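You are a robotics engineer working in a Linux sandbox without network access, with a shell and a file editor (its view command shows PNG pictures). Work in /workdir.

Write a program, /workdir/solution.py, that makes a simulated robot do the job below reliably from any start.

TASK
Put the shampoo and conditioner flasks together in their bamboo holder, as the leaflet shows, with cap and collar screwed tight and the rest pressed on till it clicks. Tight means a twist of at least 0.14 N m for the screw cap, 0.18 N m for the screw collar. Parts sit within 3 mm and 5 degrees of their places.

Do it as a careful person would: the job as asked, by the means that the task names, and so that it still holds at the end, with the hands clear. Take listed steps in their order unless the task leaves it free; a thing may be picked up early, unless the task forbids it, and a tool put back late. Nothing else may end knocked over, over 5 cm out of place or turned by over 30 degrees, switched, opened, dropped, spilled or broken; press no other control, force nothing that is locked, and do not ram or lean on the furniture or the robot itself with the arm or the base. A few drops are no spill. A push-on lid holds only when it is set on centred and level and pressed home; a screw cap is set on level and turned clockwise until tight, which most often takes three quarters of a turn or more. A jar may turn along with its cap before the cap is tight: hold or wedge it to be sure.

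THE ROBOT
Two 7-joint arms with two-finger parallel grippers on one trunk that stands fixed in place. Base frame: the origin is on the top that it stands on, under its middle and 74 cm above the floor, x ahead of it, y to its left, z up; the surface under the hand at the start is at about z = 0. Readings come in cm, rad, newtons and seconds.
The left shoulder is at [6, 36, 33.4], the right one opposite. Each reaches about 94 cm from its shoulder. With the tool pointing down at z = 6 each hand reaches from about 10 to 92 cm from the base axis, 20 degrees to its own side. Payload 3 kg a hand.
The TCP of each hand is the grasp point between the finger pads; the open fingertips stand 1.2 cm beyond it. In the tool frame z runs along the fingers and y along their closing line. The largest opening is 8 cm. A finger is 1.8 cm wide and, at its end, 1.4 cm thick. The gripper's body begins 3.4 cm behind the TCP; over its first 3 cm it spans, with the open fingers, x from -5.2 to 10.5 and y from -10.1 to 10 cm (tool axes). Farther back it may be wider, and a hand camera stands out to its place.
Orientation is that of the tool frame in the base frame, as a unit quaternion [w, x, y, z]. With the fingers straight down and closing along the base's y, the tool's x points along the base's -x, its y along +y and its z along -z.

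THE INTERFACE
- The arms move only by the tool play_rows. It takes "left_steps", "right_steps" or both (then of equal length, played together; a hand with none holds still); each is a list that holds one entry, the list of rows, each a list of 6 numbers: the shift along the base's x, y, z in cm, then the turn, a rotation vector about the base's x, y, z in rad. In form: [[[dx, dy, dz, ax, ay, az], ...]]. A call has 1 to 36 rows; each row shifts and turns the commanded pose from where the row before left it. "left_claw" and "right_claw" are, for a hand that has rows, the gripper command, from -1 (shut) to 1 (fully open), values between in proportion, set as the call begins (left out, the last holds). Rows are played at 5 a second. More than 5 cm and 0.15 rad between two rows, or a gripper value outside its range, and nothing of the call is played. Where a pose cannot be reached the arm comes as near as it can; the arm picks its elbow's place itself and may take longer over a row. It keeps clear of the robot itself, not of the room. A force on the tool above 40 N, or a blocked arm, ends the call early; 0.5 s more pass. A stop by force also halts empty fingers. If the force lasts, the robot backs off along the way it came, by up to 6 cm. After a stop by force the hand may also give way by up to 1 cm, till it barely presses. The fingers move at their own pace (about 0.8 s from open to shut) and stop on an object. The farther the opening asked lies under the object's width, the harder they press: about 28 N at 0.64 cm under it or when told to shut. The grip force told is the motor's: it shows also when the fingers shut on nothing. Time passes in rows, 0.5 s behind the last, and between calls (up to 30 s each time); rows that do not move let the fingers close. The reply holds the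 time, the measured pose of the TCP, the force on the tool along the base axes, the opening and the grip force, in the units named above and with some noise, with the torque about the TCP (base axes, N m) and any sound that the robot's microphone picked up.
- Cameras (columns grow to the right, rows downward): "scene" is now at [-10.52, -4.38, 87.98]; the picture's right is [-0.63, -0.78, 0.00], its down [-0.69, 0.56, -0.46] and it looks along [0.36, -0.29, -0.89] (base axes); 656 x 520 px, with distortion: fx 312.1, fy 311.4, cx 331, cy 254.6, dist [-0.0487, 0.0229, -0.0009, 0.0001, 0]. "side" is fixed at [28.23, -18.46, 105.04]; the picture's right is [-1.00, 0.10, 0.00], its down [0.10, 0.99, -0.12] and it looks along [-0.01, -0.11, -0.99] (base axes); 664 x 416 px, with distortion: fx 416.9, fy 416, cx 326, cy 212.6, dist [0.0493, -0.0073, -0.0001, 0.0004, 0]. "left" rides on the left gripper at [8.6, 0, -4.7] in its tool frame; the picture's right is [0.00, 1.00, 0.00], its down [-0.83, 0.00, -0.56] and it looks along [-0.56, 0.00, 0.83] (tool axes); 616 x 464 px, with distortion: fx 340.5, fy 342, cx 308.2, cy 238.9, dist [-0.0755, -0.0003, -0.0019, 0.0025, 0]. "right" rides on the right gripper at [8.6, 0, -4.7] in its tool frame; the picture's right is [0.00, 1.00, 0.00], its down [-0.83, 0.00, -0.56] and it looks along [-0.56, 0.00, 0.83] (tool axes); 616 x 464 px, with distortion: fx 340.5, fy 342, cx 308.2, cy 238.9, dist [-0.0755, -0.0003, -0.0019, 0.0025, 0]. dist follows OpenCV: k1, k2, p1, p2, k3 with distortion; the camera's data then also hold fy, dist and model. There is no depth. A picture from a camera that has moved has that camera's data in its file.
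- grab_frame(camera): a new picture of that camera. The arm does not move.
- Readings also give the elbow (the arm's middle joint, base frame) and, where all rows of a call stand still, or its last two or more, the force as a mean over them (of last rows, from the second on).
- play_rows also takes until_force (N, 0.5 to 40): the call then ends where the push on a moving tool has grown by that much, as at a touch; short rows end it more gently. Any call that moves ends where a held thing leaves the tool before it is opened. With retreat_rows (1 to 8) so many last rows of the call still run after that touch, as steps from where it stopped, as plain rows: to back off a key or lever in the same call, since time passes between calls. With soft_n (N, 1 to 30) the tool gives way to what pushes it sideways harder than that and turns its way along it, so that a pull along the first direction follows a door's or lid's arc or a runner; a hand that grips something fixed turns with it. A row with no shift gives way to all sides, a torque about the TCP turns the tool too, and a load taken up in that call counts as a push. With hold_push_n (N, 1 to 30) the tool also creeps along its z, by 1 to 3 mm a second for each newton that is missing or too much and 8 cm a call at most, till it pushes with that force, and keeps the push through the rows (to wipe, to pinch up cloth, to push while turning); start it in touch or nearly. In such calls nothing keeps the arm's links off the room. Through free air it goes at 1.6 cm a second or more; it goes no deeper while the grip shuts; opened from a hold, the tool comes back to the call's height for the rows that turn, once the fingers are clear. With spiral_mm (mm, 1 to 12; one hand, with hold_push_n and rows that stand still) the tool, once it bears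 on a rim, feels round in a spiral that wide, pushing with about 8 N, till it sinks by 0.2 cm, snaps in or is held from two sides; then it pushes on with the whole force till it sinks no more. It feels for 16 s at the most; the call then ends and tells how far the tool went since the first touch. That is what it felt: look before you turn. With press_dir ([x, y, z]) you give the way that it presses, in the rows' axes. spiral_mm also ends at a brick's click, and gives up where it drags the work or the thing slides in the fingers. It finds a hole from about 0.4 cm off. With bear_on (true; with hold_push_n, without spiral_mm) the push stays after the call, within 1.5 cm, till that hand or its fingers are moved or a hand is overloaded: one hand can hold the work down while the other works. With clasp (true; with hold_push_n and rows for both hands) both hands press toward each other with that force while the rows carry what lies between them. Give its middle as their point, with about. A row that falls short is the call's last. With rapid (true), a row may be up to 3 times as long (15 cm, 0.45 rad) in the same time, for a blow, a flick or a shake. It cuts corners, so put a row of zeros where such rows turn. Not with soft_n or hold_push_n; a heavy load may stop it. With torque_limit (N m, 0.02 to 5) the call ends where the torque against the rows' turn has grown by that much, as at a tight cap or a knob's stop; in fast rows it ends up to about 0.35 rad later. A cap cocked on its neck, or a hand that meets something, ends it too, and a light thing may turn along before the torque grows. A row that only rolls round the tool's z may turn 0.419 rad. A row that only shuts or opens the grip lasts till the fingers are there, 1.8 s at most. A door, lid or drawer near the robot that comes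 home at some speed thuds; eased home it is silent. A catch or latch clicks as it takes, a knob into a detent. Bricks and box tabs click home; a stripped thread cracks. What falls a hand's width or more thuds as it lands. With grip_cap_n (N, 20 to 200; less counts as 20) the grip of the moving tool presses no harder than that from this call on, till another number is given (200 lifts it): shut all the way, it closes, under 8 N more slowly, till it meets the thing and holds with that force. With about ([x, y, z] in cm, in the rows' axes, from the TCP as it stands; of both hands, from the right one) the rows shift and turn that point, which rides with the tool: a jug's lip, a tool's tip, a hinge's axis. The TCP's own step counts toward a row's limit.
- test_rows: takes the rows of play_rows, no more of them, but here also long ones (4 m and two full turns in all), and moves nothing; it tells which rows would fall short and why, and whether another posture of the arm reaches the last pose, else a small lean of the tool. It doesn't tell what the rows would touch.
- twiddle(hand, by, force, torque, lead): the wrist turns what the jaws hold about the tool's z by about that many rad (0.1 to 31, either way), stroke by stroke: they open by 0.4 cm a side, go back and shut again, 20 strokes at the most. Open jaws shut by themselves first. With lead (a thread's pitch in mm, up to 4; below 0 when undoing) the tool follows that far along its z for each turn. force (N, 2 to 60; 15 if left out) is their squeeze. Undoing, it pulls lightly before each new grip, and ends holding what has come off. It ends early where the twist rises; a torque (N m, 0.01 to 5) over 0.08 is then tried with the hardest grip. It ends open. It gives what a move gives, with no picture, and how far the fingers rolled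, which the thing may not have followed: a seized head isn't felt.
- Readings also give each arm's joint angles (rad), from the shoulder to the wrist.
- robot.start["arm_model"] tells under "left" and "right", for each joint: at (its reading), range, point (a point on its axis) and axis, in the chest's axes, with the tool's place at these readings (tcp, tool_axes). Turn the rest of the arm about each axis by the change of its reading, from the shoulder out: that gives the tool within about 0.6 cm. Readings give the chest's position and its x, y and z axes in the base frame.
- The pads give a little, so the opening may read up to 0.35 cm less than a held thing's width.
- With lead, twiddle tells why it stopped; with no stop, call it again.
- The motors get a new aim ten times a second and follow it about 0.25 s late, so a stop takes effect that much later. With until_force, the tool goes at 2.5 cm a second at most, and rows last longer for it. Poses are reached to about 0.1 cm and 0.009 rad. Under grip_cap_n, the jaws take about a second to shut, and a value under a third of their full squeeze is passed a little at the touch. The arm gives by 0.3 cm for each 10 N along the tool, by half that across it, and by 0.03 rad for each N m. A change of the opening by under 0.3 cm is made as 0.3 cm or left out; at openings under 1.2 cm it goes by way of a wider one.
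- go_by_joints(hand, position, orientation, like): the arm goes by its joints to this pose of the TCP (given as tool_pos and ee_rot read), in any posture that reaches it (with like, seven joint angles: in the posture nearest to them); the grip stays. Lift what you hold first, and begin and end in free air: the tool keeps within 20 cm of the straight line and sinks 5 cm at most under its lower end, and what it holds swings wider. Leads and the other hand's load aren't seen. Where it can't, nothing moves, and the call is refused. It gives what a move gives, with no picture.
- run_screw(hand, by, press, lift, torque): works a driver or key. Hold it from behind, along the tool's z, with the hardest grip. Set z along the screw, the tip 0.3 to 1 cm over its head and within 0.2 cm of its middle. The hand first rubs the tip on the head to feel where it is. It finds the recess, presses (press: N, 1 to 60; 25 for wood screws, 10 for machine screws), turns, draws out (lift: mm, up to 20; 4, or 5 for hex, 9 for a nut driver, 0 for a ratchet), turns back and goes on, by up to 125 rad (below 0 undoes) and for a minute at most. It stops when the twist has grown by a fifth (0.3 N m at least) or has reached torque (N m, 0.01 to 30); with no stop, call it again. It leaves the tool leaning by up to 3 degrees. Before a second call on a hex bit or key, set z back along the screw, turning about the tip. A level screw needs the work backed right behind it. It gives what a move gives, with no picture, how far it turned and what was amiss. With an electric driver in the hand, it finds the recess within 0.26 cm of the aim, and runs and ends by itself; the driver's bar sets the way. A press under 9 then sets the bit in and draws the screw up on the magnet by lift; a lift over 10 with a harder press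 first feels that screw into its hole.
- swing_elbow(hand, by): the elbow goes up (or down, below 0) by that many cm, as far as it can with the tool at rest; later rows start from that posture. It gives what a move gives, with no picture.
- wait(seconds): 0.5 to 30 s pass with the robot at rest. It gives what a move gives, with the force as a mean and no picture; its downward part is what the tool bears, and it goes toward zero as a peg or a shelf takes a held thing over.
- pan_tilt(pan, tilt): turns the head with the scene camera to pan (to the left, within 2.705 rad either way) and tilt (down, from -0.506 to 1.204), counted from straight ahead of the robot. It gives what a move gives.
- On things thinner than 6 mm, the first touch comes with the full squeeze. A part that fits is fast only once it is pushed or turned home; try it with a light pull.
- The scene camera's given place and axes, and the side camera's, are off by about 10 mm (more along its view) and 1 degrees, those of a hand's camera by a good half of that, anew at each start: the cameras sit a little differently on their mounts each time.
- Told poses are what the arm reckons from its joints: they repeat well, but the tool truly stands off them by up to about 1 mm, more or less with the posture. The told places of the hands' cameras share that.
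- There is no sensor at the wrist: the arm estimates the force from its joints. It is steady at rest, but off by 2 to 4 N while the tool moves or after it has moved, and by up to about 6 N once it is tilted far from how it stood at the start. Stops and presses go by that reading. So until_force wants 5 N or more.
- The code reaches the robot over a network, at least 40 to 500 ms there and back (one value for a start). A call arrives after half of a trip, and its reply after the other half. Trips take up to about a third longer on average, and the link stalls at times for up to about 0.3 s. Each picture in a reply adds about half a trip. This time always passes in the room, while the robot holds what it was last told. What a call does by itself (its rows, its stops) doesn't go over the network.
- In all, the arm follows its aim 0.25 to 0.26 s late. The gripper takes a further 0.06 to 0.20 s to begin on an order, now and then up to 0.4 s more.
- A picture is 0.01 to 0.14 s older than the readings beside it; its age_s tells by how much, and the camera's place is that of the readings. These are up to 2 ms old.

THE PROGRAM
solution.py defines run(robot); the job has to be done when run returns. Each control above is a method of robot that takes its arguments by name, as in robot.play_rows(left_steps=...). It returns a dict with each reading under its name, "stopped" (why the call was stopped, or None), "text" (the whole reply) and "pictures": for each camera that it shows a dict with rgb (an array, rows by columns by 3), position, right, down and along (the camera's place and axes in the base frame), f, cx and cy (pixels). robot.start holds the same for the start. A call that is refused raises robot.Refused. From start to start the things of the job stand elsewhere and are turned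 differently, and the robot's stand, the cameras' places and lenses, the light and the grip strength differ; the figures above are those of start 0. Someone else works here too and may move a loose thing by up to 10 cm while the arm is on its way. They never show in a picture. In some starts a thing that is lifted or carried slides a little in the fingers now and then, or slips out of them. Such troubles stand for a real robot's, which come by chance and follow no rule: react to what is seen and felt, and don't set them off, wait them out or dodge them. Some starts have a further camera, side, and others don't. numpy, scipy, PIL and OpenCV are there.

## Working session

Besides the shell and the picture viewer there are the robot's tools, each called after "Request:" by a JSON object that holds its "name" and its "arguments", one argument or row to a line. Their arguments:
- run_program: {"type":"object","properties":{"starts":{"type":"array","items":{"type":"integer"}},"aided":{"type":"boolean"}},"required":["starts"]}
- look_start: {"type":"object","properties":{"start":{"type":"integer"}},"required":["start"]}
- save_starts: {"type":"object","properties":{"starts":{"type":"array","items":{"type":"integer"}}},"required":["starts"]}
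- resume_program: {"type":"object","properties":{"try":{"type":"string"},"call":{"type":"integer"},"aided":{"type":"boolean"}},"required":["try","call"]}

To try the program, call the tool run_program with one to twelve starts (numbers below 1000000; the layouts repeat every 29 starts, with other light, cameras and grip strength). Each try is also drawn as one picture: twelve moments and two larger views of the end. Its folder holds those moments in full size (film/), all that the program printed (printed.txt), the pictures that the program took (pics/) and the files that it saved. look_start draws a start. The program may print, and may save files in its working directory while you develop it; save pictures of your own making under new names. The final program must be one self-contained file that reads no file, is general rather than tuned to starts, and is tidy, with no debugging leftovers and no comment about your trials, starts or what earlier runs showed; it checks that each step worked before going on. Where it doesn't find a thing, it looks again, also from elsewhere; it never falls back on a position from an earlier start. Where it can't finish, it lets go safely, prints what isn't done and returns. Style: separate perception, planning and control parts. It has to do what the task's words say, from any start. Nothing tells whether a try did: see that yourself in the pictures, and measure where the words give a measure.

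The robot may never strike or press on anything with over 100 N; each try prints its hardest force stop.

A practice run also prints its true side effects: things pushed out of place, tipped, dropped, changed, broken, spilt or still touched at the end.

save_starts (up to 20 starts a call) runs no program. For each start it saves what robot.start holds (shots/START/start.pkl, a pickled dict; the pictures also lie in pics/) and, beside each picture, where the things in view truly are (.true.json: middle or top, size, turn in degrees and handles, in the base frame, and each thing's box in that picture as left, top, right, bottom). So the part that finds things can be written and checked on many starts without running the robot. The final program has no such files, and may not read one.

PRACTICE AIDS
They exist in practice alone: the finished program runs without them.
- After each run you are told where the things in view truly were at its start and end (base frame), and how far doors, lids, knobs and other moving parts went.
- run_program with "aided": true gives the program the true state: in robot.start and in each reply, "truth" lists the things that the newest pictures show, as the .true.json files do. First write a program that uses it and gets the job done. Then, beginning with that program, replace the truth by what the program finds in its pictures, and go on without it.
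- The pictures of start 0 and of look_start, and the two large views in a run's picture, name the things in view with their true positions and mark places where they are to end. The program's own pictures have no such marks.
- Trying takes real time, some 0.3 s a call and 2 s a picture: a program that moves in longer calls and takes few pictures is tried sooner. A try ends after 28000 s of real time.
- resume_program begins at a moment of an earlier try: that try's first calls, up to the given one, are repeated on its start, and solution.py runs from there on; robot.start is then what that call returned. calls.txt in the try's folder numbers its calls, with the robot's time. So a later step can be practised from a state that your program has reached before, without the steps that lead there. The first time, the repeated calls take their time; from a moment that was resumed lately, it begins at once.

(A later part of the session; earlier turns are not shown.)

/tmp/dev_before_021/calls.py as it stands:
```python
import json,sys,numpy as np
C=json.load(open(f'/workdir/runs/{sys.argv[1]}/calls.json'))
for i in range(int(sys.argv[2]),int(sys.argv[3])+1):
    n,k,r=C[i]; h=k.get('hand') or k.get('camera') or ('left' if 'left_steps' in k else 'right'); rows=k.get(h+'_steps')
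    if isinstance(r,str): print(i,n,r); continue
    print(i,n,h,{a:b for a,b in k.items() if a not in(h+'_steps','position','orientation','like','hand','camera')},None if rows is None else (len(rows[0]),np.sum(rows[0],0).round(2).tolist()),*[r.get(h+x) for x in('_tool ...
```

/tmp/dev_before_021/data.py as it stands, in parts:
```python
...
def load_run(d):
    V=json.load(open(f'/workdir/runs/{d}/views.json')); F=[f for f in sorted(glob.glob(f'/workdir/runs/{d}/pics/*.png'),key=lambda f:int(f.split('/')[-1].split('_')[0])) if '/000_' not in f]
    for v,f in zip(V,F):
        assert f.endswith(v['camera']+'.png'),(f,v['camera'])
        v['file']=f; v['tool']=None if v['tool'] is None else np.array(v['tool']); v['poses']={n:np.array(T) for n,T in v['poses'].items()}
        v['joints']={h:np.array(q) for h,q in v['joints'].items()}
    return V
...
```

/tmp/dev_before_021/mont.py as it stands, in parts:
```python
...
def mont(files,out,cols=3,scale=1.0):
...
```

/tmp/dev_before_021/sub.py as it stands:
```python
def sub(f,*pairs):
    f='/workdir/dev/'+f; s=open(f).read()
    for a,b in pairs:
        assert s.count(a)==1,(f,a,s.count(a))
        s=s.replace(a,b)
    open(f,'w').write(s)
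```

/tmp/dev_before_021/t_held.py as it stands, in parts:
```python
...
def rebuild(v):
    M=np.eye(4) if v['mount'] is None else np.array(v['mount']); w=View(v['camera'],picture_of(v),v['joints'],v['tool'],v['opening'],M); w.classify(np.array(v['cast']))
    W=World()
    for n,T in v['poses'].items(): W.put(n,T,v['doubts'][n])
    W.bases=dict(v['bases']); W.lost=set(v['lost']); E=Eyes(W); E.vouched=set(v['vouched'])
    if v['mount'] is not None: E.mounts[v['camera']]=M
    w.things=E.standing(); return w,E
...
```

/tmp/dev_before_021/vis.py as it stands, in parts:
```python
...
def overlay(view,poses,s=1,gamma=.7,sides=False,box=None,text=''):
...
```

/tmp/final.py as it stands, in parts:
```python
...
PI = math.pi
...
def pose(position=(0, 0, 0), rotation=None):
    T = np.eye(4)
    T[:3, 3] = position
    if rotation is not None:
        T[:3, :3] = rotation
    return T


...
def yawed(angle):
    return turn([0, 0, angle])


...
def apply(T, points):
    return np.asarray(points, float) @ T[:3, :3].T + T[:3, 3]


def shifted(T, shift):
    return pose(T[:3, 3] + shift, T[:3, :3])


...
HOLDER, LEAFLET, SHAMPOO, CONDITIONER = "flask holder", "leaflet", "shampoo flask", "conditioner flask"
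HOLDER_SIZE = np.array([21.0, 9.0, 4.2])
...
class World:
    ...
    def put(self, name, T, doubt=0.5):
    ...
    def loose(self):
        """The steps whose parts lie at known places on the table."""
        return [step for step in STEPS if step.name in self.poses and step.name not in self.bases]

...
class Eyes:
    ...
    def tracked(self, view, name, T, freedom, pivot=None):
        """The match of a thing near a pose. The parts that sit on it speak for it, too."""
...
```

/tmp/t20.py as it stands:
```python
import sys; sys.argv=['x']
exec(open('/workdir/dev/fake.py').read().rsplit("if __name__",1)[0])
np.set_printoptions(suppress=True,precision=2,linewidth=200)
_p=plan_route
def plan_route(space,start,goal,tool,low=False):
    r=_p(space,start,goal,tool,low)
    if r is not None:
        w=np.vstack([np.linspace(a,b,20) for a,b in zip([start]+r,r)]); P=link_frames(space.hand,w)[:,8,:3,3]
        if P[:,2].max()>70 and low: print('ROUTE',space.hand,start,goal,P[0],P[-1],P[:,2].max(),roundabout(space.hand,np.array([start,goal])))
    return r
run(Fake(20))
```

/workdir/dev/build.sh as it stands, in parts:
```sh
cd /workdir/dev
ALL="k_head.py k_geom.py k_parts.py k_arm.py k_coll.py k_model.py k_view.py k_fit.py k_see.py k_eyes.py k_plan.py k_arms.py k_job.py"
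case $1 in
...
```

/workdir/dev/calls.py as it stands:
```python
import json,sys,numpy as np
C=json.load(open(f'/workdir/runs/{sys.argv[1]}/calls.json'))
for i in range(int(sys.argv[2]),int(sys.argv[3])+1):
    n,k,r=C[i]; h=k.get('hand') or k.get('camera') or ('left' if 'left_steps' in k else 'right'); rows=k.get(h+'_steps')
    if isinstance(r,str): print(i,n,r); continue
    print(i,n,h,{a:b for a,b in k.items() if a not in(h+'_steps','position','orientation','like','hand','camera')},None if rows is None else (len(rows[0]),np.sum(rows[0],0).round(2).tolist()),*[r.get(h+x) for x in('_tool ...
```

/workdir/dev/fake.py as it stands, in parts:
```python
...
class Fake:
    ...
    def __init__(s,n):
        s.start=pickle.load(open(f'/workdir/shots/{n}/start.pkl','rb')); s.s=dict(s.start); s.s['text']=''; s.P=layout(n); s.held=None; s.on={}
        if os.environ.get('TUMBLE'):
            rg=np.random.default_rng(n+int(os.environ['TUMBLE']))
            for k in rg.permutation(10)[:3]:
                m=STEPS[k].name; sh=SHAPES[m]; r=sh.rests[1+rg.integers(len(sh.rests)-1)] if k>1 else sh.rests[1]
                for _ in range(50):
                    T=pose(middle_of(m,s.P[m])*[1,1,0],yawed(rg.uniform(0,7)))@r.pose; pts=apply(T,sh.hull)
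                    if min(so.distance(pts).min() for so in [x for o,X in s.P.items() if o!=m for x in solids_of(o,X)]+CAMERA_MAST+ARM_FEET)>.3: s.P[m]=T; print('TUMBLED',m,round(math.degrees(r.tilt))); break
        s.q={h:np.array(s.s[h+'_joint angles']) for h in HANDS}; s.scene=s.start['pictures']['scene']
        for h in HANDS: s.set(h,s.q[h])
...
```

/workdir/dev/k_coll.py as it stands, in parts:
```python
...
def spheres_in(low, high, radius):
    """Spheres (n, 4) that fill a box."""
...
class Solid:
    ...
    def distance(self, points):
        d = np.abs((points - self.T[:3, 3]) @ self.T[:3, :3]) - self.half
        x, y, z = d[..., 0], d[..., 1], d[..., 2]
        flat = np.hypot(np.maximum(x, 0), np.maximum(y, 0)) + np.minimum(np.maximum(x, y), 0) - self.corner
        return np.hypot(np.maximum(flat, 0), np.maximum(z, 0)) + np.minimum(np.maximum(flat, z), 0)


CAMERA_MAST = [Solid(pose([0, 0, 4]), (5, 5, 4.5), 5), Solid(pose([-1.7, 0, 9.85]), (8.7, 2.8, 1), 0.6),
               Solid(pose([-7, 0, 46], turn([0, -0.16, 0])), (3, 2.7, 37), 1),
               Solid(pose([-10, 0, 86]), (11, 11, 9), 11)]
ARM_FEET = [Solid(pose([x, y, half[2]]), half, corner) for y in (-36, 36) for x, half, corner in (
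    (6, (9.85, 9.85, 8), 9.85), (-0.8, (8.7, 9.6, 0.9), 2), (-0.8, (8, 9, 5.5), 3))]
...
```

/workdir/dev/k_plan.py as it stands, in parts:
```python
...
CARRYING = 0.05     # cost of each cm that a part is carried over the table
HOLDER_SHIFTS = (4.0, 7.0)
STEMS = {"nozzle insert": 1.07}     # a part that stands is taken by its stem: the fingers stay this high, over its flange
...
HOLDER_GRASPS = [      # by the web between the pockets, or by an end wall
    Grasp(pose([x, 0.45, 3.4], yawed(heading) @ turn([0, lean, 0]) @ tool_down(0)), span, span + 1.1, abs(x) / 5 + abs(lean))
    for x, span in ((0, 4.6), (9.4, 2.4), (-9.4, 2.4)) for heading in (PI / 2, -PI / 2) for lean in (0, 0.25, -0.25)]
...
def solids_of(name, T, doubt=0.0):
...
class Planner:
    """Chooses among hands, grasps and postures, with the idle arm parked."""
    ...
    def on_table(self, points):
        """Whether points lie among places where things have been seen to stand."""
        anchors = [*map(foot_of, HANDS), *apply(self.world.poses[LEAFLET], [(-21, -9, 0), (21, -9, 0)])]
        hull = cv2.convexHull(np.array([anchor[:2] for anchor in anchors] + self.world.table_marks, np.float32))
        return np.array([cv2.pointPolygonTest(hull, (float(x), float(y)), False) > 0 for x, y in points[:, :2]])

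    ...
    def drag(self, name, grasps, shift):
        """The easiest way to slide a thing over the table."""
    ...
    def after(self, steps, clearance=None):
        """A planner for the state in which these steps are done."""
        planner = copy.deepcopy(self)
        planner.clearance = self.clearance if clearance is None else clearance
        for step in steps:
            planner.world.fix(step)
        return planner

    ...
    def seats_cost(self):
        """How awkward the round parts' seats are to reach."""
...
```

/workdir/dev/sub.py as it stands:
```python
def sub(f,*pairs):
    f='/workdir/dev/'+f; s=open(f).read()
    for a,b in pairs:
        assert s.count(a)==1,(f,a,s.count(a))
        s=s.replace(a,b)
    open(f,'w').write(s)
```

Request:
{"name": "run_program", "arguments": {
  "starts": [239,196,198,271,194,171,173,176]
}}

```text
start 239: the program ran to its end; ended at 893 s after 463 calls; force stops 0; side effects: none; picture: runs/026_start239/film.png
truly, at the start (base frame, cm): flask holder middle [38.8, -29.9, 2.1], turned -127.0 degrees; shampoo flask middle [21.2, 4.4, 7.6], turned -44.0 degrees; conditioner flask middle [20.6, -26.6, 7.6], turned -120.0 degrees; inner vial middle [56.4, -26.2, 2.4], turned -160.0 degrees; neck plug middle [10.4, -15.4, 0.9], turned 147.0 degrees; screw cap middle [32.3, 0.4, 1.2], turned 134.0 degrees; oval compartment middle [37.6, -6.8, 2.1], turned 81.0 degrees; short flask top middle [2.4, -19.3, 1.2], turned -165.0 degrees; nozzle insert middle [40.1, -46.4, 1.0], turned 124.0 degrees; screw collar middle [47.3, -54.4, 0.9], turned -34.0 degrees; tall flask top middle [62.2, -33.1, 2.1], turned 180.0 degrees; leaflet middle [58.6, -1.4, 13.3], turned -36.0 degrees
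truly, at the end (base frame, cm): flask holder middle [38.8, -29.9, 2.1], turned -127.0 degrees; shampoo flask middle [42.2, -26.1, 8.9], turned 52.0 degrees; conditioner flask middle [35.9, -34.3, 8.9], turned -129.0 degrees; inner vial middle [35.9, -34.3, 15.1], turned 174.0 degrees; neck plug middle [42.2, -26.1, 16.4], turned -163.0 degrees; screw cap middle [42.2, -26.1, 16.4], turned 103.0 degrees; oval compartment middle [42.2, -26.1, 16.8], turned -127.0 degrees; short flask top middle [42.2, -26.1, 19.3], turned -127.0 degrees; nozzle insert middle [35.9, -34.3, 17.9], turned -170.0 degrees; screw collar middle [35.9, -34.3, 16.0], turned 97.0 degrees; tall flask top middle [35.9, -34.3, 17.3], turned -129.0 degrees
Both flasks are put together in their holder.
cpu 110 robot time 892.8 views 79 calls 460 MB 275
BAD 0 LOST 0 REFUSED 0 again ['press_again neck plug'] CHECK unaided

start 196: the program ran to its end; ended at 897 s after 430 calls; force stops 0; side effects: none; picture: runs/026_start196/film.png
truly, at the start (base frame, cm): flask holder middle [37.8, 20.5, 2.1], turned 55.0 degrees; shampoo flask middle [56.1, 26.1, 7.6], turned 158.0 degrees; conditioner flask middle [26.6, 38.8, 7.6], turned 109.0 degrees; inner vial middle [43.7, 12.0, 2.4], turned -66.0 degrees; neck plug middle [41.8, 47.5, 0.9], turned -80.0 degrees; screw cap middle [48.9, 35.4, 1.2], turned -148.0 degrees; oval compartment middle [32.9, 53.5, 2.1], turned 21.0 degrees; short flask top middle [54.8, 43.6, 1.2], turned -1.0 degrees; nozzle insert middle [4.2, 16.8, 1.0], turned 31.0 degrees; screw collar middle [8.6, 11.3, 0.9], turned -142.0 degrees; tall flask top middle [22.1, 10.5, 2.1], turned 10.0 degrees; leaflet middle [62.5, 6.0, 13.3], turned -130.0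 degrees
truly, at the end (base frame, cm): flask holder middle [37.8, 20.5, 2.1], turned 55.0 degrees; shampoo flask middle [34.5, 16.5, 8.9], turned -125.0 degrees; conditioner flask middle [40.5, 25.0, 8.9], turned 55.0 degrees; inner vial middle [40.5, 25.0, 15.1], turned -58.0 degrees; neck plug middle [34.5, 16.5, 16.4], turned -118.0 degrees; screw cap middle [34.5, 16.5, 16.4], turned -92.0 degrees; oval compartment middle [34.5, 16.5, 16.8], turned -125.0 degrees; short flask top middle [34.5, 16.5, 19.3], turned -125.0 degrees; nozzle insert middle [40.5, 25.0, 17.9], turned -34.0 degrees; screw collar middle [40.5, 25.0, 16.0], turned 145.0 degrees; tall flask top middle [40.5, 25.0, 17.3], turned 55.0 degrees
conditioner flask: things have moved about the conditioner flask
neck plug: things have moved about the neck plug
Both flasks are put together in their holder.
cpu 95 robot time 895.4 views 71 calls 427 MB 266
BAD 0 LOST 0 REFUSED 0 again [] CHECK unaided

start 198: the program ran to its end; ended at 905 s after 491 calls; force stops 0; side effects: none; picture: runs/026_start198/film.png
truly, at the start (base frame, cm): flask holder middle [34.6, -26.5, 2.1], turned -46.0 degrees; shampoo flask middle [21.0, -15.7, 7.6], turned 146.0 degrees; conditioner flask middle [56.5, -24.9, 7.6], turned 143.0 degrees; inner vial middle [26.0, -35.5, 2.4], turned -158.0 degrees; neck plug middle [0.8, -17.5, 0.9], turned 120.0 degrees; screw cap middle [23.0, -7.0, 1.2], turned 132.0 degrees; oval compartment middle [13.3, 4.4, 2.1], turned 146.0 degrees; short flask top middle [30.6, 0.2, 1.2], turned 143.0 degrees; nozzle insert middle [36.5, -43.4, 1.0], turned 138.0 degrees; screw collar middle [54.1, -38.1, 0.9], turned -116.0 degrees; tall flask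 top middle [37.2, -13.0, 2.1], turned 87.0 degrees; leaflet middle [59.0, -0.4, 13.3], turned -40.0 degrees
truly, at the end (base frame, cm): flask holder middle [34.6, -26.5, 2.1], turned -46.0 degrees; shampoo flask middle [31.3, -22.6, 8.9], turned 135.0 degrees; conditioner flask middle [38.5, -30.0, 8.9], turned 135.0 degrees; inner vial middle [38.5, -30.0, 15.1], turned -128.0 degrees; neck plug middle [31.3, -22.6, 16.4], turned 91.0 degrees; screw cap middle [31.3, -22.6, 16.4], turned 131.0 degrees; oval compartment middle [31.3, -22.6, 16.8], turned -46.0 degrees; short flask top middle [31.3, -22.6, 19.3], turned 135.0 degrees; nozzle insert middle [38.5, -30.0, 17.9], turned -169.0 degrees; screw collar middle [38.5, -30.0, 16.0], turned -85.0 degrees; tall flask top middle [38.5, -30.0, 17.3], turned -44.0 degrees
tall flask top: the tall flask top slipped in the fingers
Both flasks are put together in their holder.
cpu 122 robot time 904.7 views 85 calls 488 MB 276
BAD 0 LOST 0 REFUSED 0 again [] CHECK unaided

start 271: the program ran to its end; ended at 1384 s after 673 calls; force stops 0; side effects: none; picture: runs/026_start271/film.png
truly, at the start (base frame, cm): flask holder middle [32.2, -21.8, 2.1], turned -50.0 degrees; shampoo flask middle [23.6, 0.1, 7.6], turned 58.0 degrees; conditioner flask middle [45.1, -36.8, 7.6], turned -152.0 degrees; inner vial middle [25.8, -38.4, 2.4], turned 58.0 degrees; neck plug middle [16.1, -23.3, 0.9], turned 36.0 degrees; screw cap middle [3.2, -23.3, 1.2], turned 139.0 degrees; oval compartment middle [9.2, -8.1, 2.1], turned 39.0 degrees; short flask top middle [42.2, -12.7, 1.2], turned 34.0 degrees; nozzle insert middle [28.9, -50.6, 1.0], turned -107.0 degrees; screw collar middle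 [57.5, -32.2, 0.9], turned 92.0 degrees; tall flask top middle [47.6, -49.0, 2.1], turned 101.0 degrees; leaflet middle [52.6, 1.4, 13.3], turned -41.0 degrees
truly, at the end (base frame, cm): flask holder middle [32.2, -21.8, 2.1], turned -50.0 degrees; shampoo flask middle [29.1, -17.6, 8.9], turned 131.0 degrees; conditioner flask middle [35.9, -25.5, 8.9], turned 129.0 degrees; inner vial middle [35.9, -25.4, 15.1], turned 83.0 degrees; neck plug middle [29.1, -17.6, 16.4], turned 40.0 degrees; screw cap middle [29.1, -17.6, 16.4], turned -177.0 degrees; oval compartment middle [29.1, -17.6, 16.8], turned -50.0 degrees; short flask top middle [29.1, -17.6, 19.3], turned -50.0 degrees; nozzle insert middle [35.9, -25.4, 17.9], turned 50.0 degrees; screw collar middle [35.9, -25.5, 16.0], turned 93.0 degrees; tall flask top middle [35.9, -25.5, 17.3], turned -51.0 degrees
short flask top: the short flask top slipped in the fingers
short flask top: things have moved about the short flask top
short flask top: the short flask top slipped in the fingers
Both flasks are put together in their holder.
cpu 132 robot time 1382.2 views 104 calls 670 MB 286
BAD 0 LOST 0 REFUSED 0 again [] CHECK unaided

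start 194: the program ran to its end; ended at 990 s after 453 calls; force stops 0; side effects: none; picture: runs/026_start194/film.png
truly, at the start (base frame, cm): flask holder middle [36.2, 22.2, 2.1], turned -117.0 degrees; shampoo flask middle [59.6, 27.8, 7.6], turned 18.0 degrees; conditioner flask middle [22.3, -4.0, 7.6], turned -85.0 degrees; inner vial middle [20.8, 12.9, 2.4], turned -105.0 degrees; neck plug middle [37.8, 56.1, 0.9], turned -152.0 degrees; screw cap middle [31.4, 33.1, 1.2], turned 64.0 degrees; oval compartment middle [44.7, 43.8, 2.1], turned 123.0 degrees; short flask top middle [22.0, 37.4, 1.2], turned 117.0 degrees; nozzle insert middle [27.5, 6.5, 1.0], turned 66.0 degrees; screw collar middle [40.4, 5.2, 0.9], turned 85.0 degrees; tall flask top middle [14.7, 20.0, 2.1], turned -176.0 degrees; leaflet middle [57.0, -1.1, 13.3], turned -130.0 degrees
truly, at the end (base frame, cm): flask holder middle [36.2, 22.2, 2.1], turned -117.0 degrees; shampoo flask middle [38.9, 26.6, 8.9], turned 61.0 degrees; conditioner flask middle [34.2, 17.4, 8.9], turned -117.0 degrees; inner vial middle [34.1, 17.4, 15.1], turned -118.0 degrees; neck plug middle [38.9, 26.6, 16.4], turned 89.0 degrees; screw cap middle [38.9, 26.6, 16.4], turned 112.0 degrees; oval compartment middle [38.9, 26.6, 16.8], turned -119.0 degrees; short flask top middle [38.9, 26.6, 19.3], turned 61.0 degrees; nozzle insert middle [34.1, 17.4, 17.9], turned 68.0 degrees; screw collar middle [34.2, 17.4, 16.0], turned 128.0 degrees; tall flask top middle [34.2, 17.4, 17.3], turned -117.0 degrees
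oval compartment: the oval compartment slipped in the fingers
Both flasks are put together in their holder.
cpu 104 robot time 987.7 views 76 calls 450 MB 272
BAD 0 LOST 0 REFUSED 0 again [] CHECK unaided

start 171: the program ran to its end; ended at 782 s after 417 calls; force stops 0; side effects: none; picture: runs/026_start171/film.png
truly, at the start (base frame, cm): flask holder middle [29.1, -9.0, 2.1], turned 38.0 degrees; shampoo flask middle [42.6, -22.3, 7.6], turned -19.0 degrees; conditioner flask middle [46.5, -32.8, 7.6], turned 34.0 degrees; inner vial middle [43.9, -12.6, 2.4], turned -123.0 degrees; neck plug middle [31.9, -27.6, 0.9], turned 1.0 degrees; screw cap middle [18.7, -2.1, 1.2], turned 22.0 degrees; oval compartment middle [5.9, -8.8, 2.1], turned -107.0 degrees; short flask top middle [20.7, 8.5, 1.2], turned -24.0 degrees; nozzle insert middle [24.3, -33.5, 1.0], turned 154.0 degrees; screw collar middle [35.9, -46.6, 0.9], turned 139.0 degrees; tall flask top middle [39.5, -39.4, 2.1], turned -148.0 degrees; leaflet middle [58.8, -6.7, 13.3], turned -47.0 degrees
truly, at the end (base frame, cm): flask holder middle [29.1, -9.0, 2.1], turned 38.0 degrees; shampoo flask middle [24.7, -11.9, 8.9], turned -142.0 degrees; conditioner flask middle [32.9, -5.4, 8.9], turned 39.0 degrees; inner vial middle [32.9, -5.5, 15.1], turned -139.0 degrees; neck plug middle [24.7, -11.9, 16.4], turned 5.0 degrees; screw cap middle [24.7, -11.9, 16.4], turned 30.0 degrees; oval compartment middle [24.7, -11.9, 16.8], turned -142.0 degrees; short flask top middle [24.7, -11.9, 19.3], turned -141.0 degrees; nozzle insert middle [32.9, -5.5, 17.9], turned -162.0 degrees; screw collar middle [32.9, -5.4, 16.0], turned -130.0 degrees; tall flask top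 middle [32.9, -5.4, 17.3], turned -141.0 degrees
Both flasks are put together in their holder.
cpu 101 robot time 781.6 views 75 calls 414 MB 271
BAD 0 LOST 0 REFUSED 0 again [] CHECK unaided

start 173: the program ran to its end; ended at 1145 s after 503 calls; force stops 0; side effects: none; picture: runs/026_start173/film.png
truly, at the start (base frame, cm): flask holder middle [33.9, -18.5, 2.1], turned -149.0 degrees; shampoo flask middle [24.5, -32.2, 2.0], turned -75.0 degrees; conditioner flask middle [26.1, -37.4, 7.6], turned 20.0 degrees; inner vial middle [44.8, -44.8, 2.4], turned -114.0 degrees; neck plug middle [32.8, -4.2, 0.9], turned 31.0 degrees; screw cap middle [12.3, 5.0, 1.2], turned -99.0 degrees; oval compartment middle [25.7, 5.8, 2.1], turned 174.0 degrees; short flask top middle [21.9, -4.3, 1.2], turned 135.0 degrees; nozzle insert middle [52.1, -22.2, 1.0], turned -66.0 degrees; screw collar middle [22.0, -27.5, 0.9], turned 41.0 degrees; tall flask top middle [66.2, -29.5, 2.1], turned 72.0 degrees; leaflet middle [52.4, 1.8, 13.3], turned -43.0 degrees
truly, at the end (base frame, cm): flask holder middle [33.9, -18.5, 2.1], turned -149.0 degrees; shampoo flask middle [38.6, -16.2, 8.9], turned -149.0 degrees; conditioner flask middle [29.6, -21.5, 8.9], turned 28.0 degrees; neck plug middle [38.6, -16.2, 16.4], turned 35.0 degrees; screw cap middle [38.6, -16.2, 16.4], turned 170.0 degrees; oval compartment middle [38.6, -16.2, 16.8], turned 31.0 degrees; short flask top middle [38.6, -16.2, 19.3], turned -149.0 degrees; nozzle insert middle [29.6, -21.5, 17.9], turned -113.0 degrees; screw collar middle [29.6, -21.5, 16.0], turned 84.0 degrees; tall flask top middle [29.6, -21.5, 17.3], turned -153.0 degrees
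shampoo flask: the shampoo flask slipped in the fingers
tall flask top: things have moved about the tall flask top
Both flasks are put together in their holder.
cpu 132 robot time 1142.2 views 91 calls 500 MB 285
BAD 0 LOST 0 REFUSED 0 again [] CHECK unaided

start 176: the program ran to its end; ended at 271 s after 127 calls; force stops 0; side effects: none; picture: runs/026_start176/film.png
truly, at the start (base frame, cm): flask holder middle [30.0, 40.1, 2.1], turned 147.0 degrees; shampoo flask middle [60.5, 41.9, 7.6], turned -96.0 degrees; conditioner flask middle [23.8, 10.5, 7.6], turned -153.0 degrees; inner vial middle [17.2, 19.2, 2.4], turned 37.0 degrees; neck plug middle [51.5, 23.6, 0.9], turned -72.0 degrees; screw cap middle [58.2, 27.0, 1.2], turned 80.0 degrees; oval compartment middle [34.7, 57.5, 2.1], turned -172.0 degrees; short flask top middle [49.6, 32.6, 1.2], turned 135.0 degrees; nozzle insert middle [15.4, 6.2, 1.0], turned 70.0 degrees; screw collar middle [34.6, 6.8, 0.9], turned -145.0 degrees; tall flask top middle [39.5, 21.1, 2.1], turned 150.0 degrees; leaflet middle [54.6, 0.0, 13.3], turned -132.0 degrees
truly, at the end (base frame, cm): flask holder middle [31.0, 46.2, 2.1], turned 146.0 degrees; shampoo flask middle [35.1, 42.8, 8.9], turned 145.0 degrees; conditioner flask middle [26.4, 48.8, 8.9], turned -34.0 degrees; inner vial middle [17.2, 19.2, 2.4], turned 37.0 degrees; neck plug middle [51.5, 23.6, 0.9], turned -72.0 degrees; screw cap middle [58.2, 27.0, 1.2], turned 80.0 degrees; oval compartment middle [34.7, 57.5, 2.1], turned -172.0 degrees; short flask top middle [49.6, 32.6, 1.2], turned 135.0 degrees; nozzle insert middle [15.4, 6.2, 1.0], turned 70.0 degrees; screw collar middle [34.6, 6.8, 0.9], turned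 -145.0 degrees; tall flask top middle [39.5, 21.1, 2.1], turned 150.0 degrees
shampoo flask: the flask holder is not in the grip as it should be
Stopped: there is no way to bring the neck plug to its seat.
Not done: neck plug, inner vial, screw cap, nozzle insert, screw collar, oval compartment, tall flask top, sho
cpu 81 robot time 270.7 views 27 calls 124 MB 276
BAD 0 LOST 0 REFUSED 0 again [] CHECK unaided
```

```bash
cd /workdir; cut -c1-210 runs/026_start176/log.txt | grep -v "found" | head -70; cat /tmp/fakeall.txt | grep -E "HIGH|DRAG|Not|Stop" | cut -c1-200; grep -l "flask holder left\|flask holder right" runs/0*/log.txt
```

```text
#0 t=0.0 survey 
#7 t=11.2 calibrate 
#7 t=11.2 look_at 
#9 t=14.4 look_at 
#11 t=23.0 look_at 
#13 t=31.4 look_at 
#13 t=31.4 look_at 
   mount right [ 0.779  0.064 -0.843  0.004  0.006 -0.005] holder 
#16 t=36.8 look_at 
   v6 leaflet refined 
#19 t=50.8 look_at 
#21 t=56.3 look_at 
#25 t=67.0 calibrate 
#25 t=67.0 look_at 
#27 t=68.9 look_at 
#29 t=72.2 look_at 
#32 t=79.2 look_at 
#32 t=79.2 look_at 
   mount left [ 0.097 -0.107  0.915  0.009  0.007 -0.006] holder 
#34 t=83.9 look_at 
#36 t=90.7 look_at 
#38 t=95.1 look_at 
#40 t=96.8 carry_out flask holder right cost 0.9 lean 0 at [29.8 39.7  3.4] spot [32.  36.7  0. ]
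   v15 sight flask holder by [-0.06 -0.01 -0.  ] 
  #50 play_rows right {'until_force': 14.0} t=128.3 p=[29.77, 39.68, 3.3] F=[1.8, 1.7, 0.9] o=5.7  
   v16 sight flask holder by [0. 0. 0.] 
shampoo flask: the flask holder is not in the grip as it should be
#57 t=135.4 look_at 
#59 t=138.1 look_at 
#61 t=142.0 carry_out shampoo flask left cost 2.6 lean 48 at [60.5 42.  12.2] spot None
   v19 sight shampoo flask by [-0.03 -0.    0.  ] 
  #71 play_rows left {'until_force': 14.0} t=186.2 p=[60.52, 41.87, 12.2] F=[-2.3, 1.3, 1.2] o=5.7  
   v20 sight shampoo flask by [ 0. -0.  0.] 
#78 t=193.3 fit shampoo flask
   v21 sight flask holder by [-0.02  0.07 -0.  ] 
   v21 held shampoo flask by [-0.01  0.05  0.05] [-0. -0. -0.] 
  #87 play_rows left {'until_force': 7.0} t=207.9 p=[35.13, 42.78, 13.49] F=[-1.9, -1.5, 0.6] o=4.16 stopped in row 16 TOUCH 
#89 t=210.0 confirm shampoo flask
   v22 rise shampoo flask 0.07 
#90 t=210.0 carry_out conditioner flask left cost 7.9 lean 88 at [24.2 10.7 12.2] spot None
   v23 sight conditioner flask by [-0.04  0.04 -0.  ] 
  #95 play_rows left {'until_force': 14.0} t=220.5 p=[24.16, 10.68, 12.14] F=[-1.4, -1.8, -0.3] o=5.66  
   v24 sight conditioner flask by [ 0.05  0.02 -0.05] 
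#101 t=226.6 fit conditioner flask
   v25 sight flask holder by [0. 0. 0.] 
   v25 held conditioner flask by [ 0.32 -0.03  0.03] [0. 1. 0.] 
  #118 play_rows left {'until_force': 7.0} t=255.0 p=[26.17, 48.94, 12.64] F=[-0.1, 0.7, 1.0] o=4.07 stopped in row 17 TOUCH 
#120 t=257.1 confirm conditioner flask
   v26 rise conditioner flask -0.03 
Stopped: there is no way to bring the neck plug to its seat.
#121 t=257.1 withdraw 
Not done: neck plug, inner vial, screw cap, nozzle insert, screw collar, oval compartment, tall flask top, short flask top
cpu 81 robot time 270.7 views 27 calls 124 MB 276
2:  DRAG 4.0;  FELL 3->0;  cpu 39 robot time 647.4 views 0 calls 357 MB 100;
28:  DRAG 4.0;  FELL 6->0;  cpu 87 robot time 668.0 views 0 calls 385 MB 100;
11:  FELL 0->90;  DRAG 7.0;  FELL 5->0;  cpu 66 robot time 733.6 views 0 calls 420 MB 100;
runs/018_start118/log.txt
runs/020_start147/log.txt
runs/021_start156/log.txt
runs/023_start185/log.txt
runs/024_start214/log.txt
runs/026_start176/log.txt
```

View /workdir/runs/026_start176/film.png

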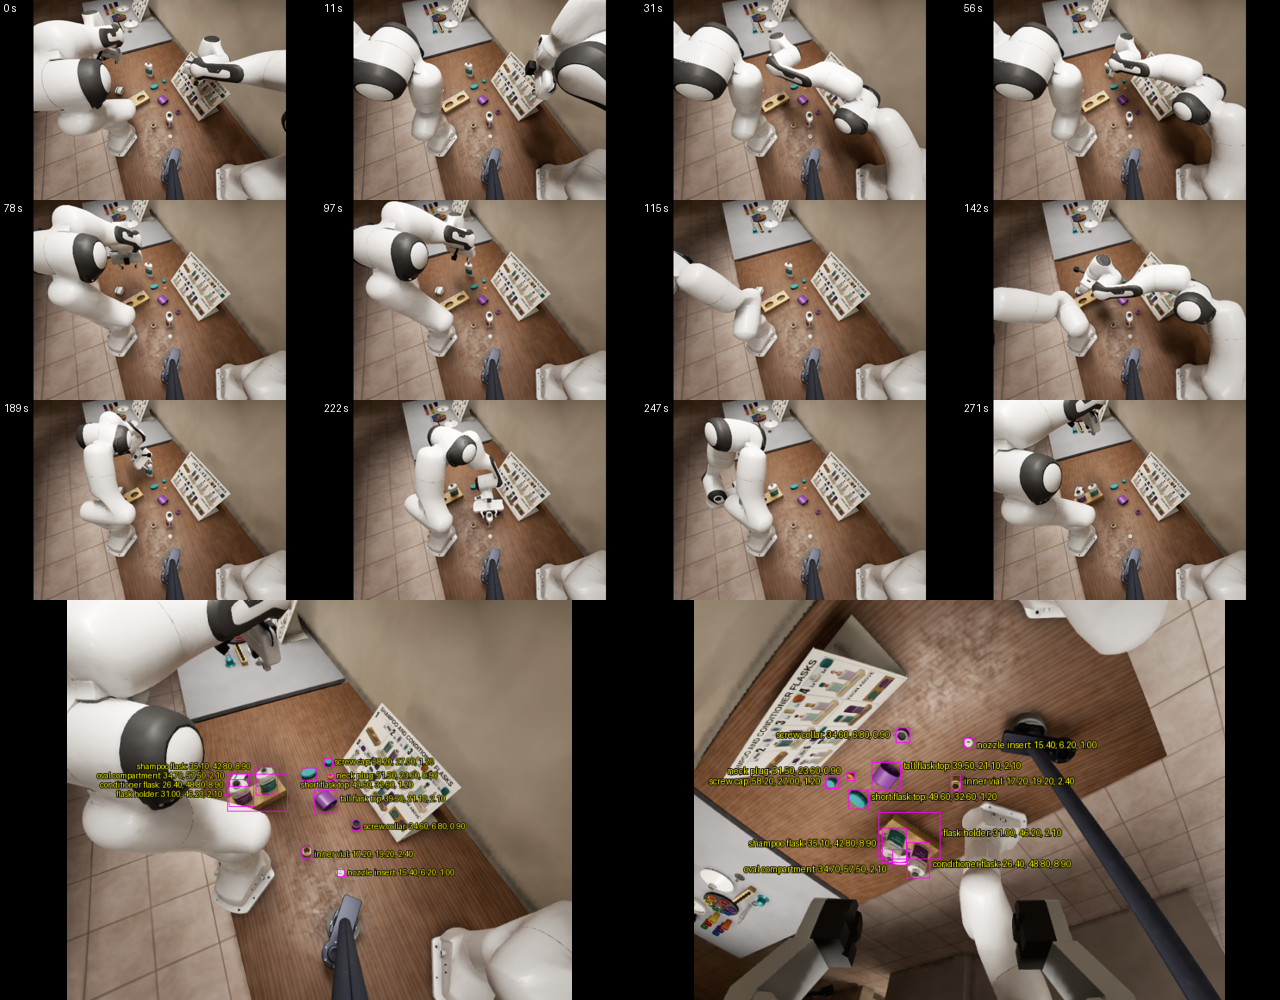

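```bash
cd /workdir; python3 dev/calls.py 026_start176 46 58 | cut -c1-210; grep -n "v1[5-8]" runs/026_start176/log.txt; python3 - <<'E'
exec(open("/workdir/dev/t_rest.py").read().rsplit("if __name__",1)[0])
V=load_run('026_start176'); ims=[]
for i in (15,16,17,18):
    w,E=rebuild(V[i]); ims.append(overlay(w,{HOLDER:V[i]['poses'][HOLDER]},1,text=str(i)))
    T=V[i]['poses'][HOLDER]; m=E.tracked(w,HOLDER,T,on_table(.5,.05)); print(i,T[:3,3],np.round(m[1:],2))
mont(ims,'/tmp/m.png',2,1)
E
```

```text
46 play_rows right {'right_claw': 0.4249999999999998} (1, [0.0, 0.0, 0.0, 0.0, 0.0, 0.0]) [26.67, -3.81, 51.44] [0.8, 0.0, 0.0] 5.7 [0.974, -0.599, 0.017, 2.197, 0.012, 1.452, -0.808] 
47 go_by_joints right {} None [29.81, 39.7, 12.35] [-0.2, 1.0, 1.8] 5.7 [1.122, 1.124, 0.295, 0.86, -0.286, 1.189, -2.782] 
48 grab_frame right {} None None None None None 
49 play_rows right {} (2, [-0.08, 0.03, -4.45, -0.0, -0.0, -0.01]) [29.63, 39.75, 7.95] [0.0, 1.0, 0.9] 5.7 [1.129, 1.199, 0.288, 0.834, -0.293, 1.14, -2.768] 
50 play_rows right {'until_force': 14.0} (10, [0.1, -0.02, -4.55, -0.0, -0.0, 0.0]) [29.77, 39.68, 3.3] [1.8, 1.7, 0.9] 5.7 [1.147, 1.312, 0.279, 0.74, -0.304, 1.121, -2.782] 
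51 grab_frame right {} None None None None None 
52 play_rows right {} (2, [-0.04, 0.05, 0.1, 0.0, 0.0, 0.0]) [29.75, 39.82, 3.41] [1.5, 2.0, 0.3] 5.7 [1.148, 1.319, 0.279, 0.724, -0.302, 1.129, -2.782] 
53 play_rows right {} (2, [-0.02, -0.09, -0.01, 0.0, 0.0, 0.0]) [29.77, 39.69, 3.43] [1.0, 1.9, -0.1] 5.7 [1.145, 1.311, 0.281, 0.742, -0.304, 1.121, -2.782] 
54 play_rows right {} (2, [-0.04, 0.04, -0.03, 0.0, 0.0, 0.0]) [29.72, 39.77, 3.37] [0.0, 1.8, -0.1] 5.7 [1.141, 1.304, 0.283, 0.757, -0.302, 1.107, -2.78] 
55 play_rows right {'right_claw': -1.0} (1, [0.0, 0.0, 0.0, 0.0, 0.0, 0.0]) [29.72, 39.78, 3.38] [0.3, 1.9, 0.0] 0.0 [1.141, 1.304, 0.284, 0.757, -0.304, 1.107, -2.789] 
56 play_rows right {'right_claw': 0.4249999999999998} (1, [0.0, 0.0, 0.0, 0.0, 0.0, 0.0]) [29.7, 39.72, 3.34] [-0.3, 1.7, 0.5] 5.66 [1.14, 1.3, 0.284, 0.766, -0.304, 1.101, -2.787] 
57 play_rows right {} (4, [0.03, -0.05, 9.0, 0.0, 0.0, 0.0]) [29.73, 39.71, 12.39] [0.1, 1.6, 0.5] 5.66 [1.112, 1.121, 0.312, 0.869, -0.298, 1.183, -2.779] 
58 go_by_joints right {} None [41.09, 33.15, 26.1] [-0.5, 1.8, -0.3] 5.66 [1.004, 0.873, 0.183, 0.937, -0.143, 1.339, -1.466] 
36:   v15 sight flask holder by [-0.06 -0.01 -0.  ] 
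38:   v16 sight flask holder by [0. 0. 0.] 
41:   v17 found flask holder [31.  46.1  2.1] tilt 0 
15 [30.032 40.121  0.   ] [1.   0.79 2.37]
16 [29.974 40.107  0.   ] [ 0.57  0.43 -0.18]
17 [29.974 40.107  0.   ] [ 1.    0.17 -0.35]
18 [31.046 46.103  0.   ] [1.   0.71 2.18]
```

View /tmp/m.png

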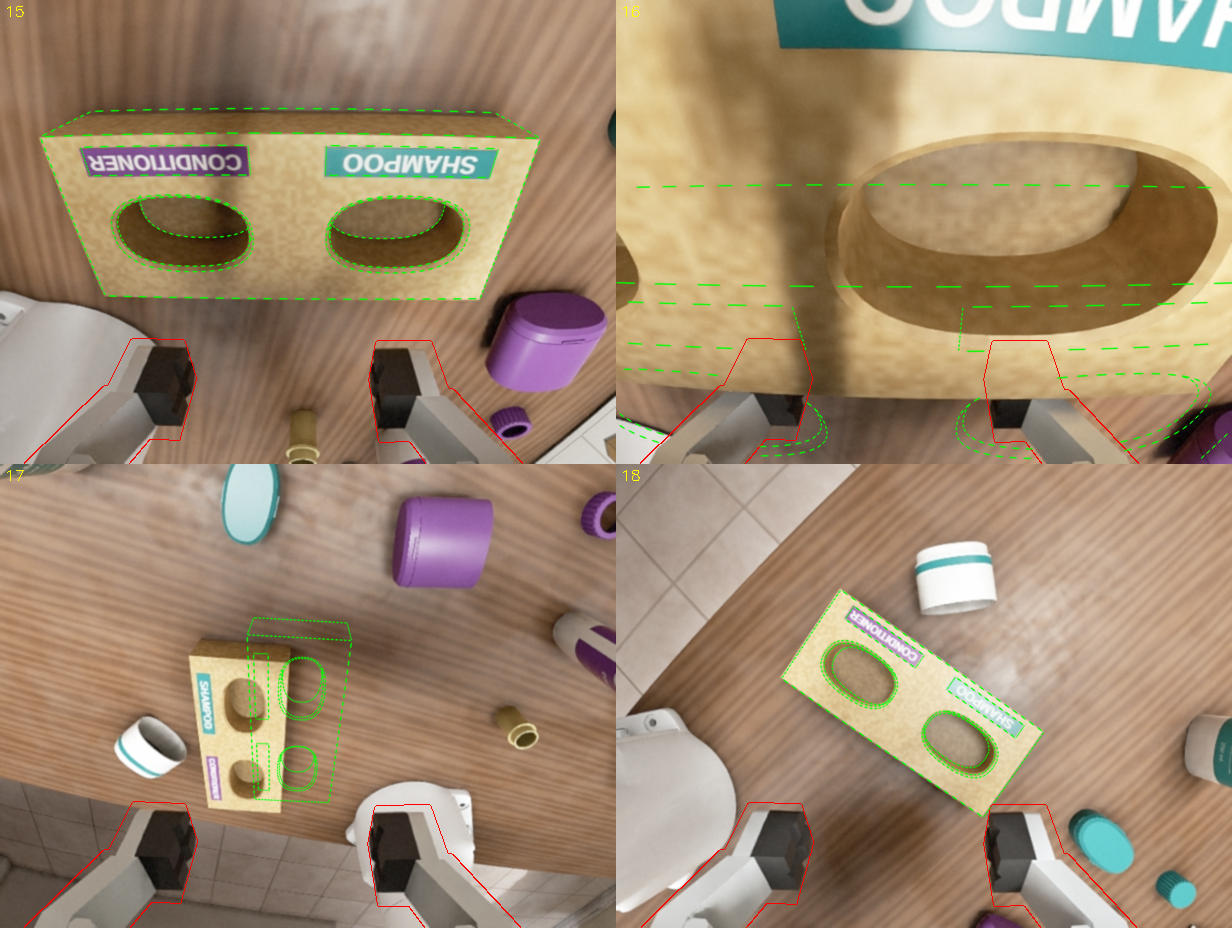

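```bash
cd /workdir; grep -h -c "" /dev/null; grep -E "(MOVED|LOST) " runs/0[12]*/log.txt | sed -E 's/.*(MOVED|LOST) ([a-z ]+) by.*/\1 \2/' | sort | uniq -c; grep -E "(MOVED|LOST) flask holder" runs/0[12]*/log.txt | cut -c1-140; cat > /tmp/t176.py <<'E'
exec(open("/workdir/dev/t_rest.py").read().rsplit("if __name__",1)[0])
V=load_run('026_start176'); w,E=rebuild(V[19]); P=Planner(E.world); holder=E.world.poses[HOLDER]
outline = apply(holder, spheres_in(HOLDER_SIZE * [-0.5, -0.5, 0], HOLDER_SIZE * [0.5, 0.5, 1], 1.0)[:, :3])
def bars(solids, shift):
    gaps = np.array([[solid.distance(outline + share * shift).min() for share in (0, 0.5, 1)] for solid in solids])
    return (gaps[:, 1:] < np.minimum(gaps[:, :1], 1.8)).any()
print(P.seats_cost())
for d in (4,7,10,13):
    for k in range(12):
        shift=d*yawed(k*PI/6)[:,0]; t=P.after(()); t.world.put(HOLDER,shifted(holder,shift)); c=t.seats_cost()
        if c<100: print(d,k*30,round(c,1),bars(solids_of(LEAFLET, P.world.poses[LEAFLET], 1.0) + CAMERA_MAST + ARM_FEET, shift),[s.name for s in P.world.loose() if bars(solids_of(s.name,P.world.poses[s.name]),shift)],(m:=P.drag(HOLDER,HOLDER_GRASPS,shift)) and (m.hand,round(m.cost,1)))
E
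time python3 /tmp/t176.py
```

```text
0
      1 LOST conditioner flask
      2 LOST flask holder
      4 LOST inner vial
      4 LOST neck plug
      4 LOST nozzle insert
      5 LOST screw cap
      6 LOST screw collar
      1 LOST shampoo flask
      2 LOST tall flask top
     21 MOVED neck plug
      2 MOVED nozzle insert
      2 MOVED oval compartment
      3 MOVED screw cap
      5 MOVED screw collar
      6 MOVED short flask top
      4 MOVED tall flask top
runs/020_start145/log.txt:   v89 LOST flask holder by [0. 0. 0. 0. 0. 0.] 
runs/023_start184/log.txt:   v2 LOST flask holder by [0. 0. 0. 0. 0. 0.] 
500.0
10 0 12.9 False ['oval compartment'] ('left', np.float64(4.5))
10 30 11.5 False ['oval compartment'] ('left', np.float64(4.1))
10 60 14.0 False ['oval compartment'] ('left', np.float64(3.3))
10 270 3.1 False [] ('right', np.float64(2.6))
13 0 8.3 False ['oval compartment'] ('left', np.float64(4.5))
13 30 5.4 False ['oval compartment'] ('left', np.float64(5.7))
13 60 8.7 False ['oval compartment'] ('left', np.float64(3.3))
13 90 18.0 False ['oval compartment'] None
13 270 1.4 False ['tall flask top'] ('left', np.float64(5.1))
13 300 2.5 False ['short flask top'] ('right', np.float64(3.3))
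13 330 13.5 False ['short flask top'] ('left', np.float64(4.5))
real	0m56.173s
user	0m56.063s
sys	0m0.064s
```

```bash
cd /workdir/dev; python3 - <<'E'
from sub import sub
sub('k_plan.py',('HOLDER_SHIFTS = (4.0, 7.0)','HOLDER_SHIFTS = (4.0, 7.0, 10.0, 13.0)'))
s=open('fake.py').read()
s=s.replace("        s.q={h:np.array(s.s[h+'_joint angles'])","""        if os.environ.get('SHOVE'):
            rg=np.random.default_rng(n*100+int(os.environ['SHOVE'])); pts0=spheres_in(HOLDER_SIZE*[-.5,-.5,0],HOLDER_SIZE*[.5,.5,1],.5)[:,:3]
            for _ in range(500):
                d=rg.uniform(4,10)*yawed(rg.uniform(0,7))[:,0]; T=shifted(s.P[HOLDER],d)@pose(rotation=yawed(rg.normal(0,.1)))
                if min(so.distance(apply(T,pts0)).min() for so in [x for o,X in s.P.items() if o!=HOLDER for x in solids_of(o,X)]+CAMERA_MAST+ARM_FEET)>1.3: s.P[HOLDER]=T; print('SHOVED',d[:2].round(1)); break
        s.q={h:np.array(s.s[h+'_joint angles'])""",1)
open('fake.py','w').write(s)
E
cd ..; export OMP_NUM_THREADS=1; cat > /tmp/shove.sh <<'E'
cd /workdir; export OMP_NUM_THREADS=1
for s in $1; do for n in 2 11 28; do SHOVE=$s python3 dev/fake.py $n 2>&1 | grep -E "=====|SHOVED|DRAG|HIGH|Stopped|cpu|Error|: the|: no|: things" | cut -c1-90 | tr '\n' ';'; echo; done; done
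E
(bash /tmp/shove.sh "1 2 3" > /tmp/s1.txt &  bash /tmp/shove.sh "4 5 6" > /tmp/s2.txt; wait) & sleep 575; cat /tmp/s1.txt /tmp/s2.txt
```

```text
===== 2;SHOVED [4.9 0.1];DRAG 4.0;cpu 43 robot time 628.4 views 0 calls 348 MB 97;
===== 11;SHOVED [3.  4.5];HIGH screw cap 50.0 20.0;cpu 34 robot time 716.5 views 0 calls 402 MB 98;
===== 28;SHOVED [ 7.7 -1. ];cpu 47 robot time 622.2 views 0 calls 360 MB 98;
===== 2;SHOVED [-4.1  7. ];DRAG 10.0;cpu 46 robot time 641.6 views 0 calls 358 MB 98;
===== 11;SHOVED [-2.8 -4.9];DRAG 13.0;cpu 80 robot time 739.4 views 0 calls 427 MB 98;
===== 28;SHOVED [-1.4  6. ];cpu 47 robot time 667.4 views 0 calls 385 MB 97;
===== 2;SHOVED [-6.5  5.8];DRAG 10.0;cpu 38 robot time 686.3 views 0 calls 381 MB 98;
===== 11;SHOVED [ 3.8 -2.3];DRAG 7.0;cpu 70 robot time 726.4 views 0 calls 411 MB 99;
===== 28;SHOVED [4.1 2.6];cpu 45 robot time 586.5 views 0 calls 335 MB 97;
===== 2;SHOVED [5.3 0.4];DRAG 7.0;cpu 55 robot time 662.3 views 0 calls 366 MB 97;
===== 11;SHOVED [4.4 0.4];DRAG 4.0;cpu 61 robot time 741.6 views 0 calls 423 MB 98;
===== 28;SHOVED [4.5 0.6];cpu 43 robot time 592.7 views 0 calls 339 MB 97;
===== 2;SHOVED [-5.   1.1];DRAG 7.0;cpu 39 robot time 690.5 views 0 calls 387 MB 98;
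===== 11;SHOVED [2.8 7.1];HIGH short flask top 125.0 -23.0;cpu 41 robot time 754.9 views 0 calls 417 MB 97;
===== 28;SHOVED [0.  5.1];cpu 44 robot time 640.9 views 0 calls 364 MB 97;
===== 2;SHOVED [ 5.9 -0.3];DRAG 4.0;cpu 43 robot time 633.9 views 0 calls 351 MB 98;
===== 11;SHOVED [-3.1 -5.6];DRAG 13.0;cpu 78 robot time 762.6 views 0 calls 435 MB 98;
===== 28;SHOVED [3.9 1.7];cpu 41 robot time 614.6 views 0 calls 347 MB 97;
```

```bash
cd /workdir; sed -i 's/run(Fake(20))/run(Fake(int(os.environ["N"])))/' /tmp/t20.py; N=11 SHOVE=5 python3 /tmp/t20.py | grep -E "ROUTE|HIGH|carry_out short" | cut -c1-220
```

```text
#356 t=629.1 carry_out short flask top left cost 1.3 lean 0 at [ 45.  -14.    1.7] spot None
ROUTE left [ 0.8   0.65  0.11  1.88 -0.12  0.63 -2.19] [-2.4  -1.04 -2.09  1.16 -0.87  1.38 -0.64] [ 44.99 -13.99   6.68] [ 23.7  -37.03  22.87] 125.4500547472675 [False  True]
HIGH short flask top 125.0 -23.0
```

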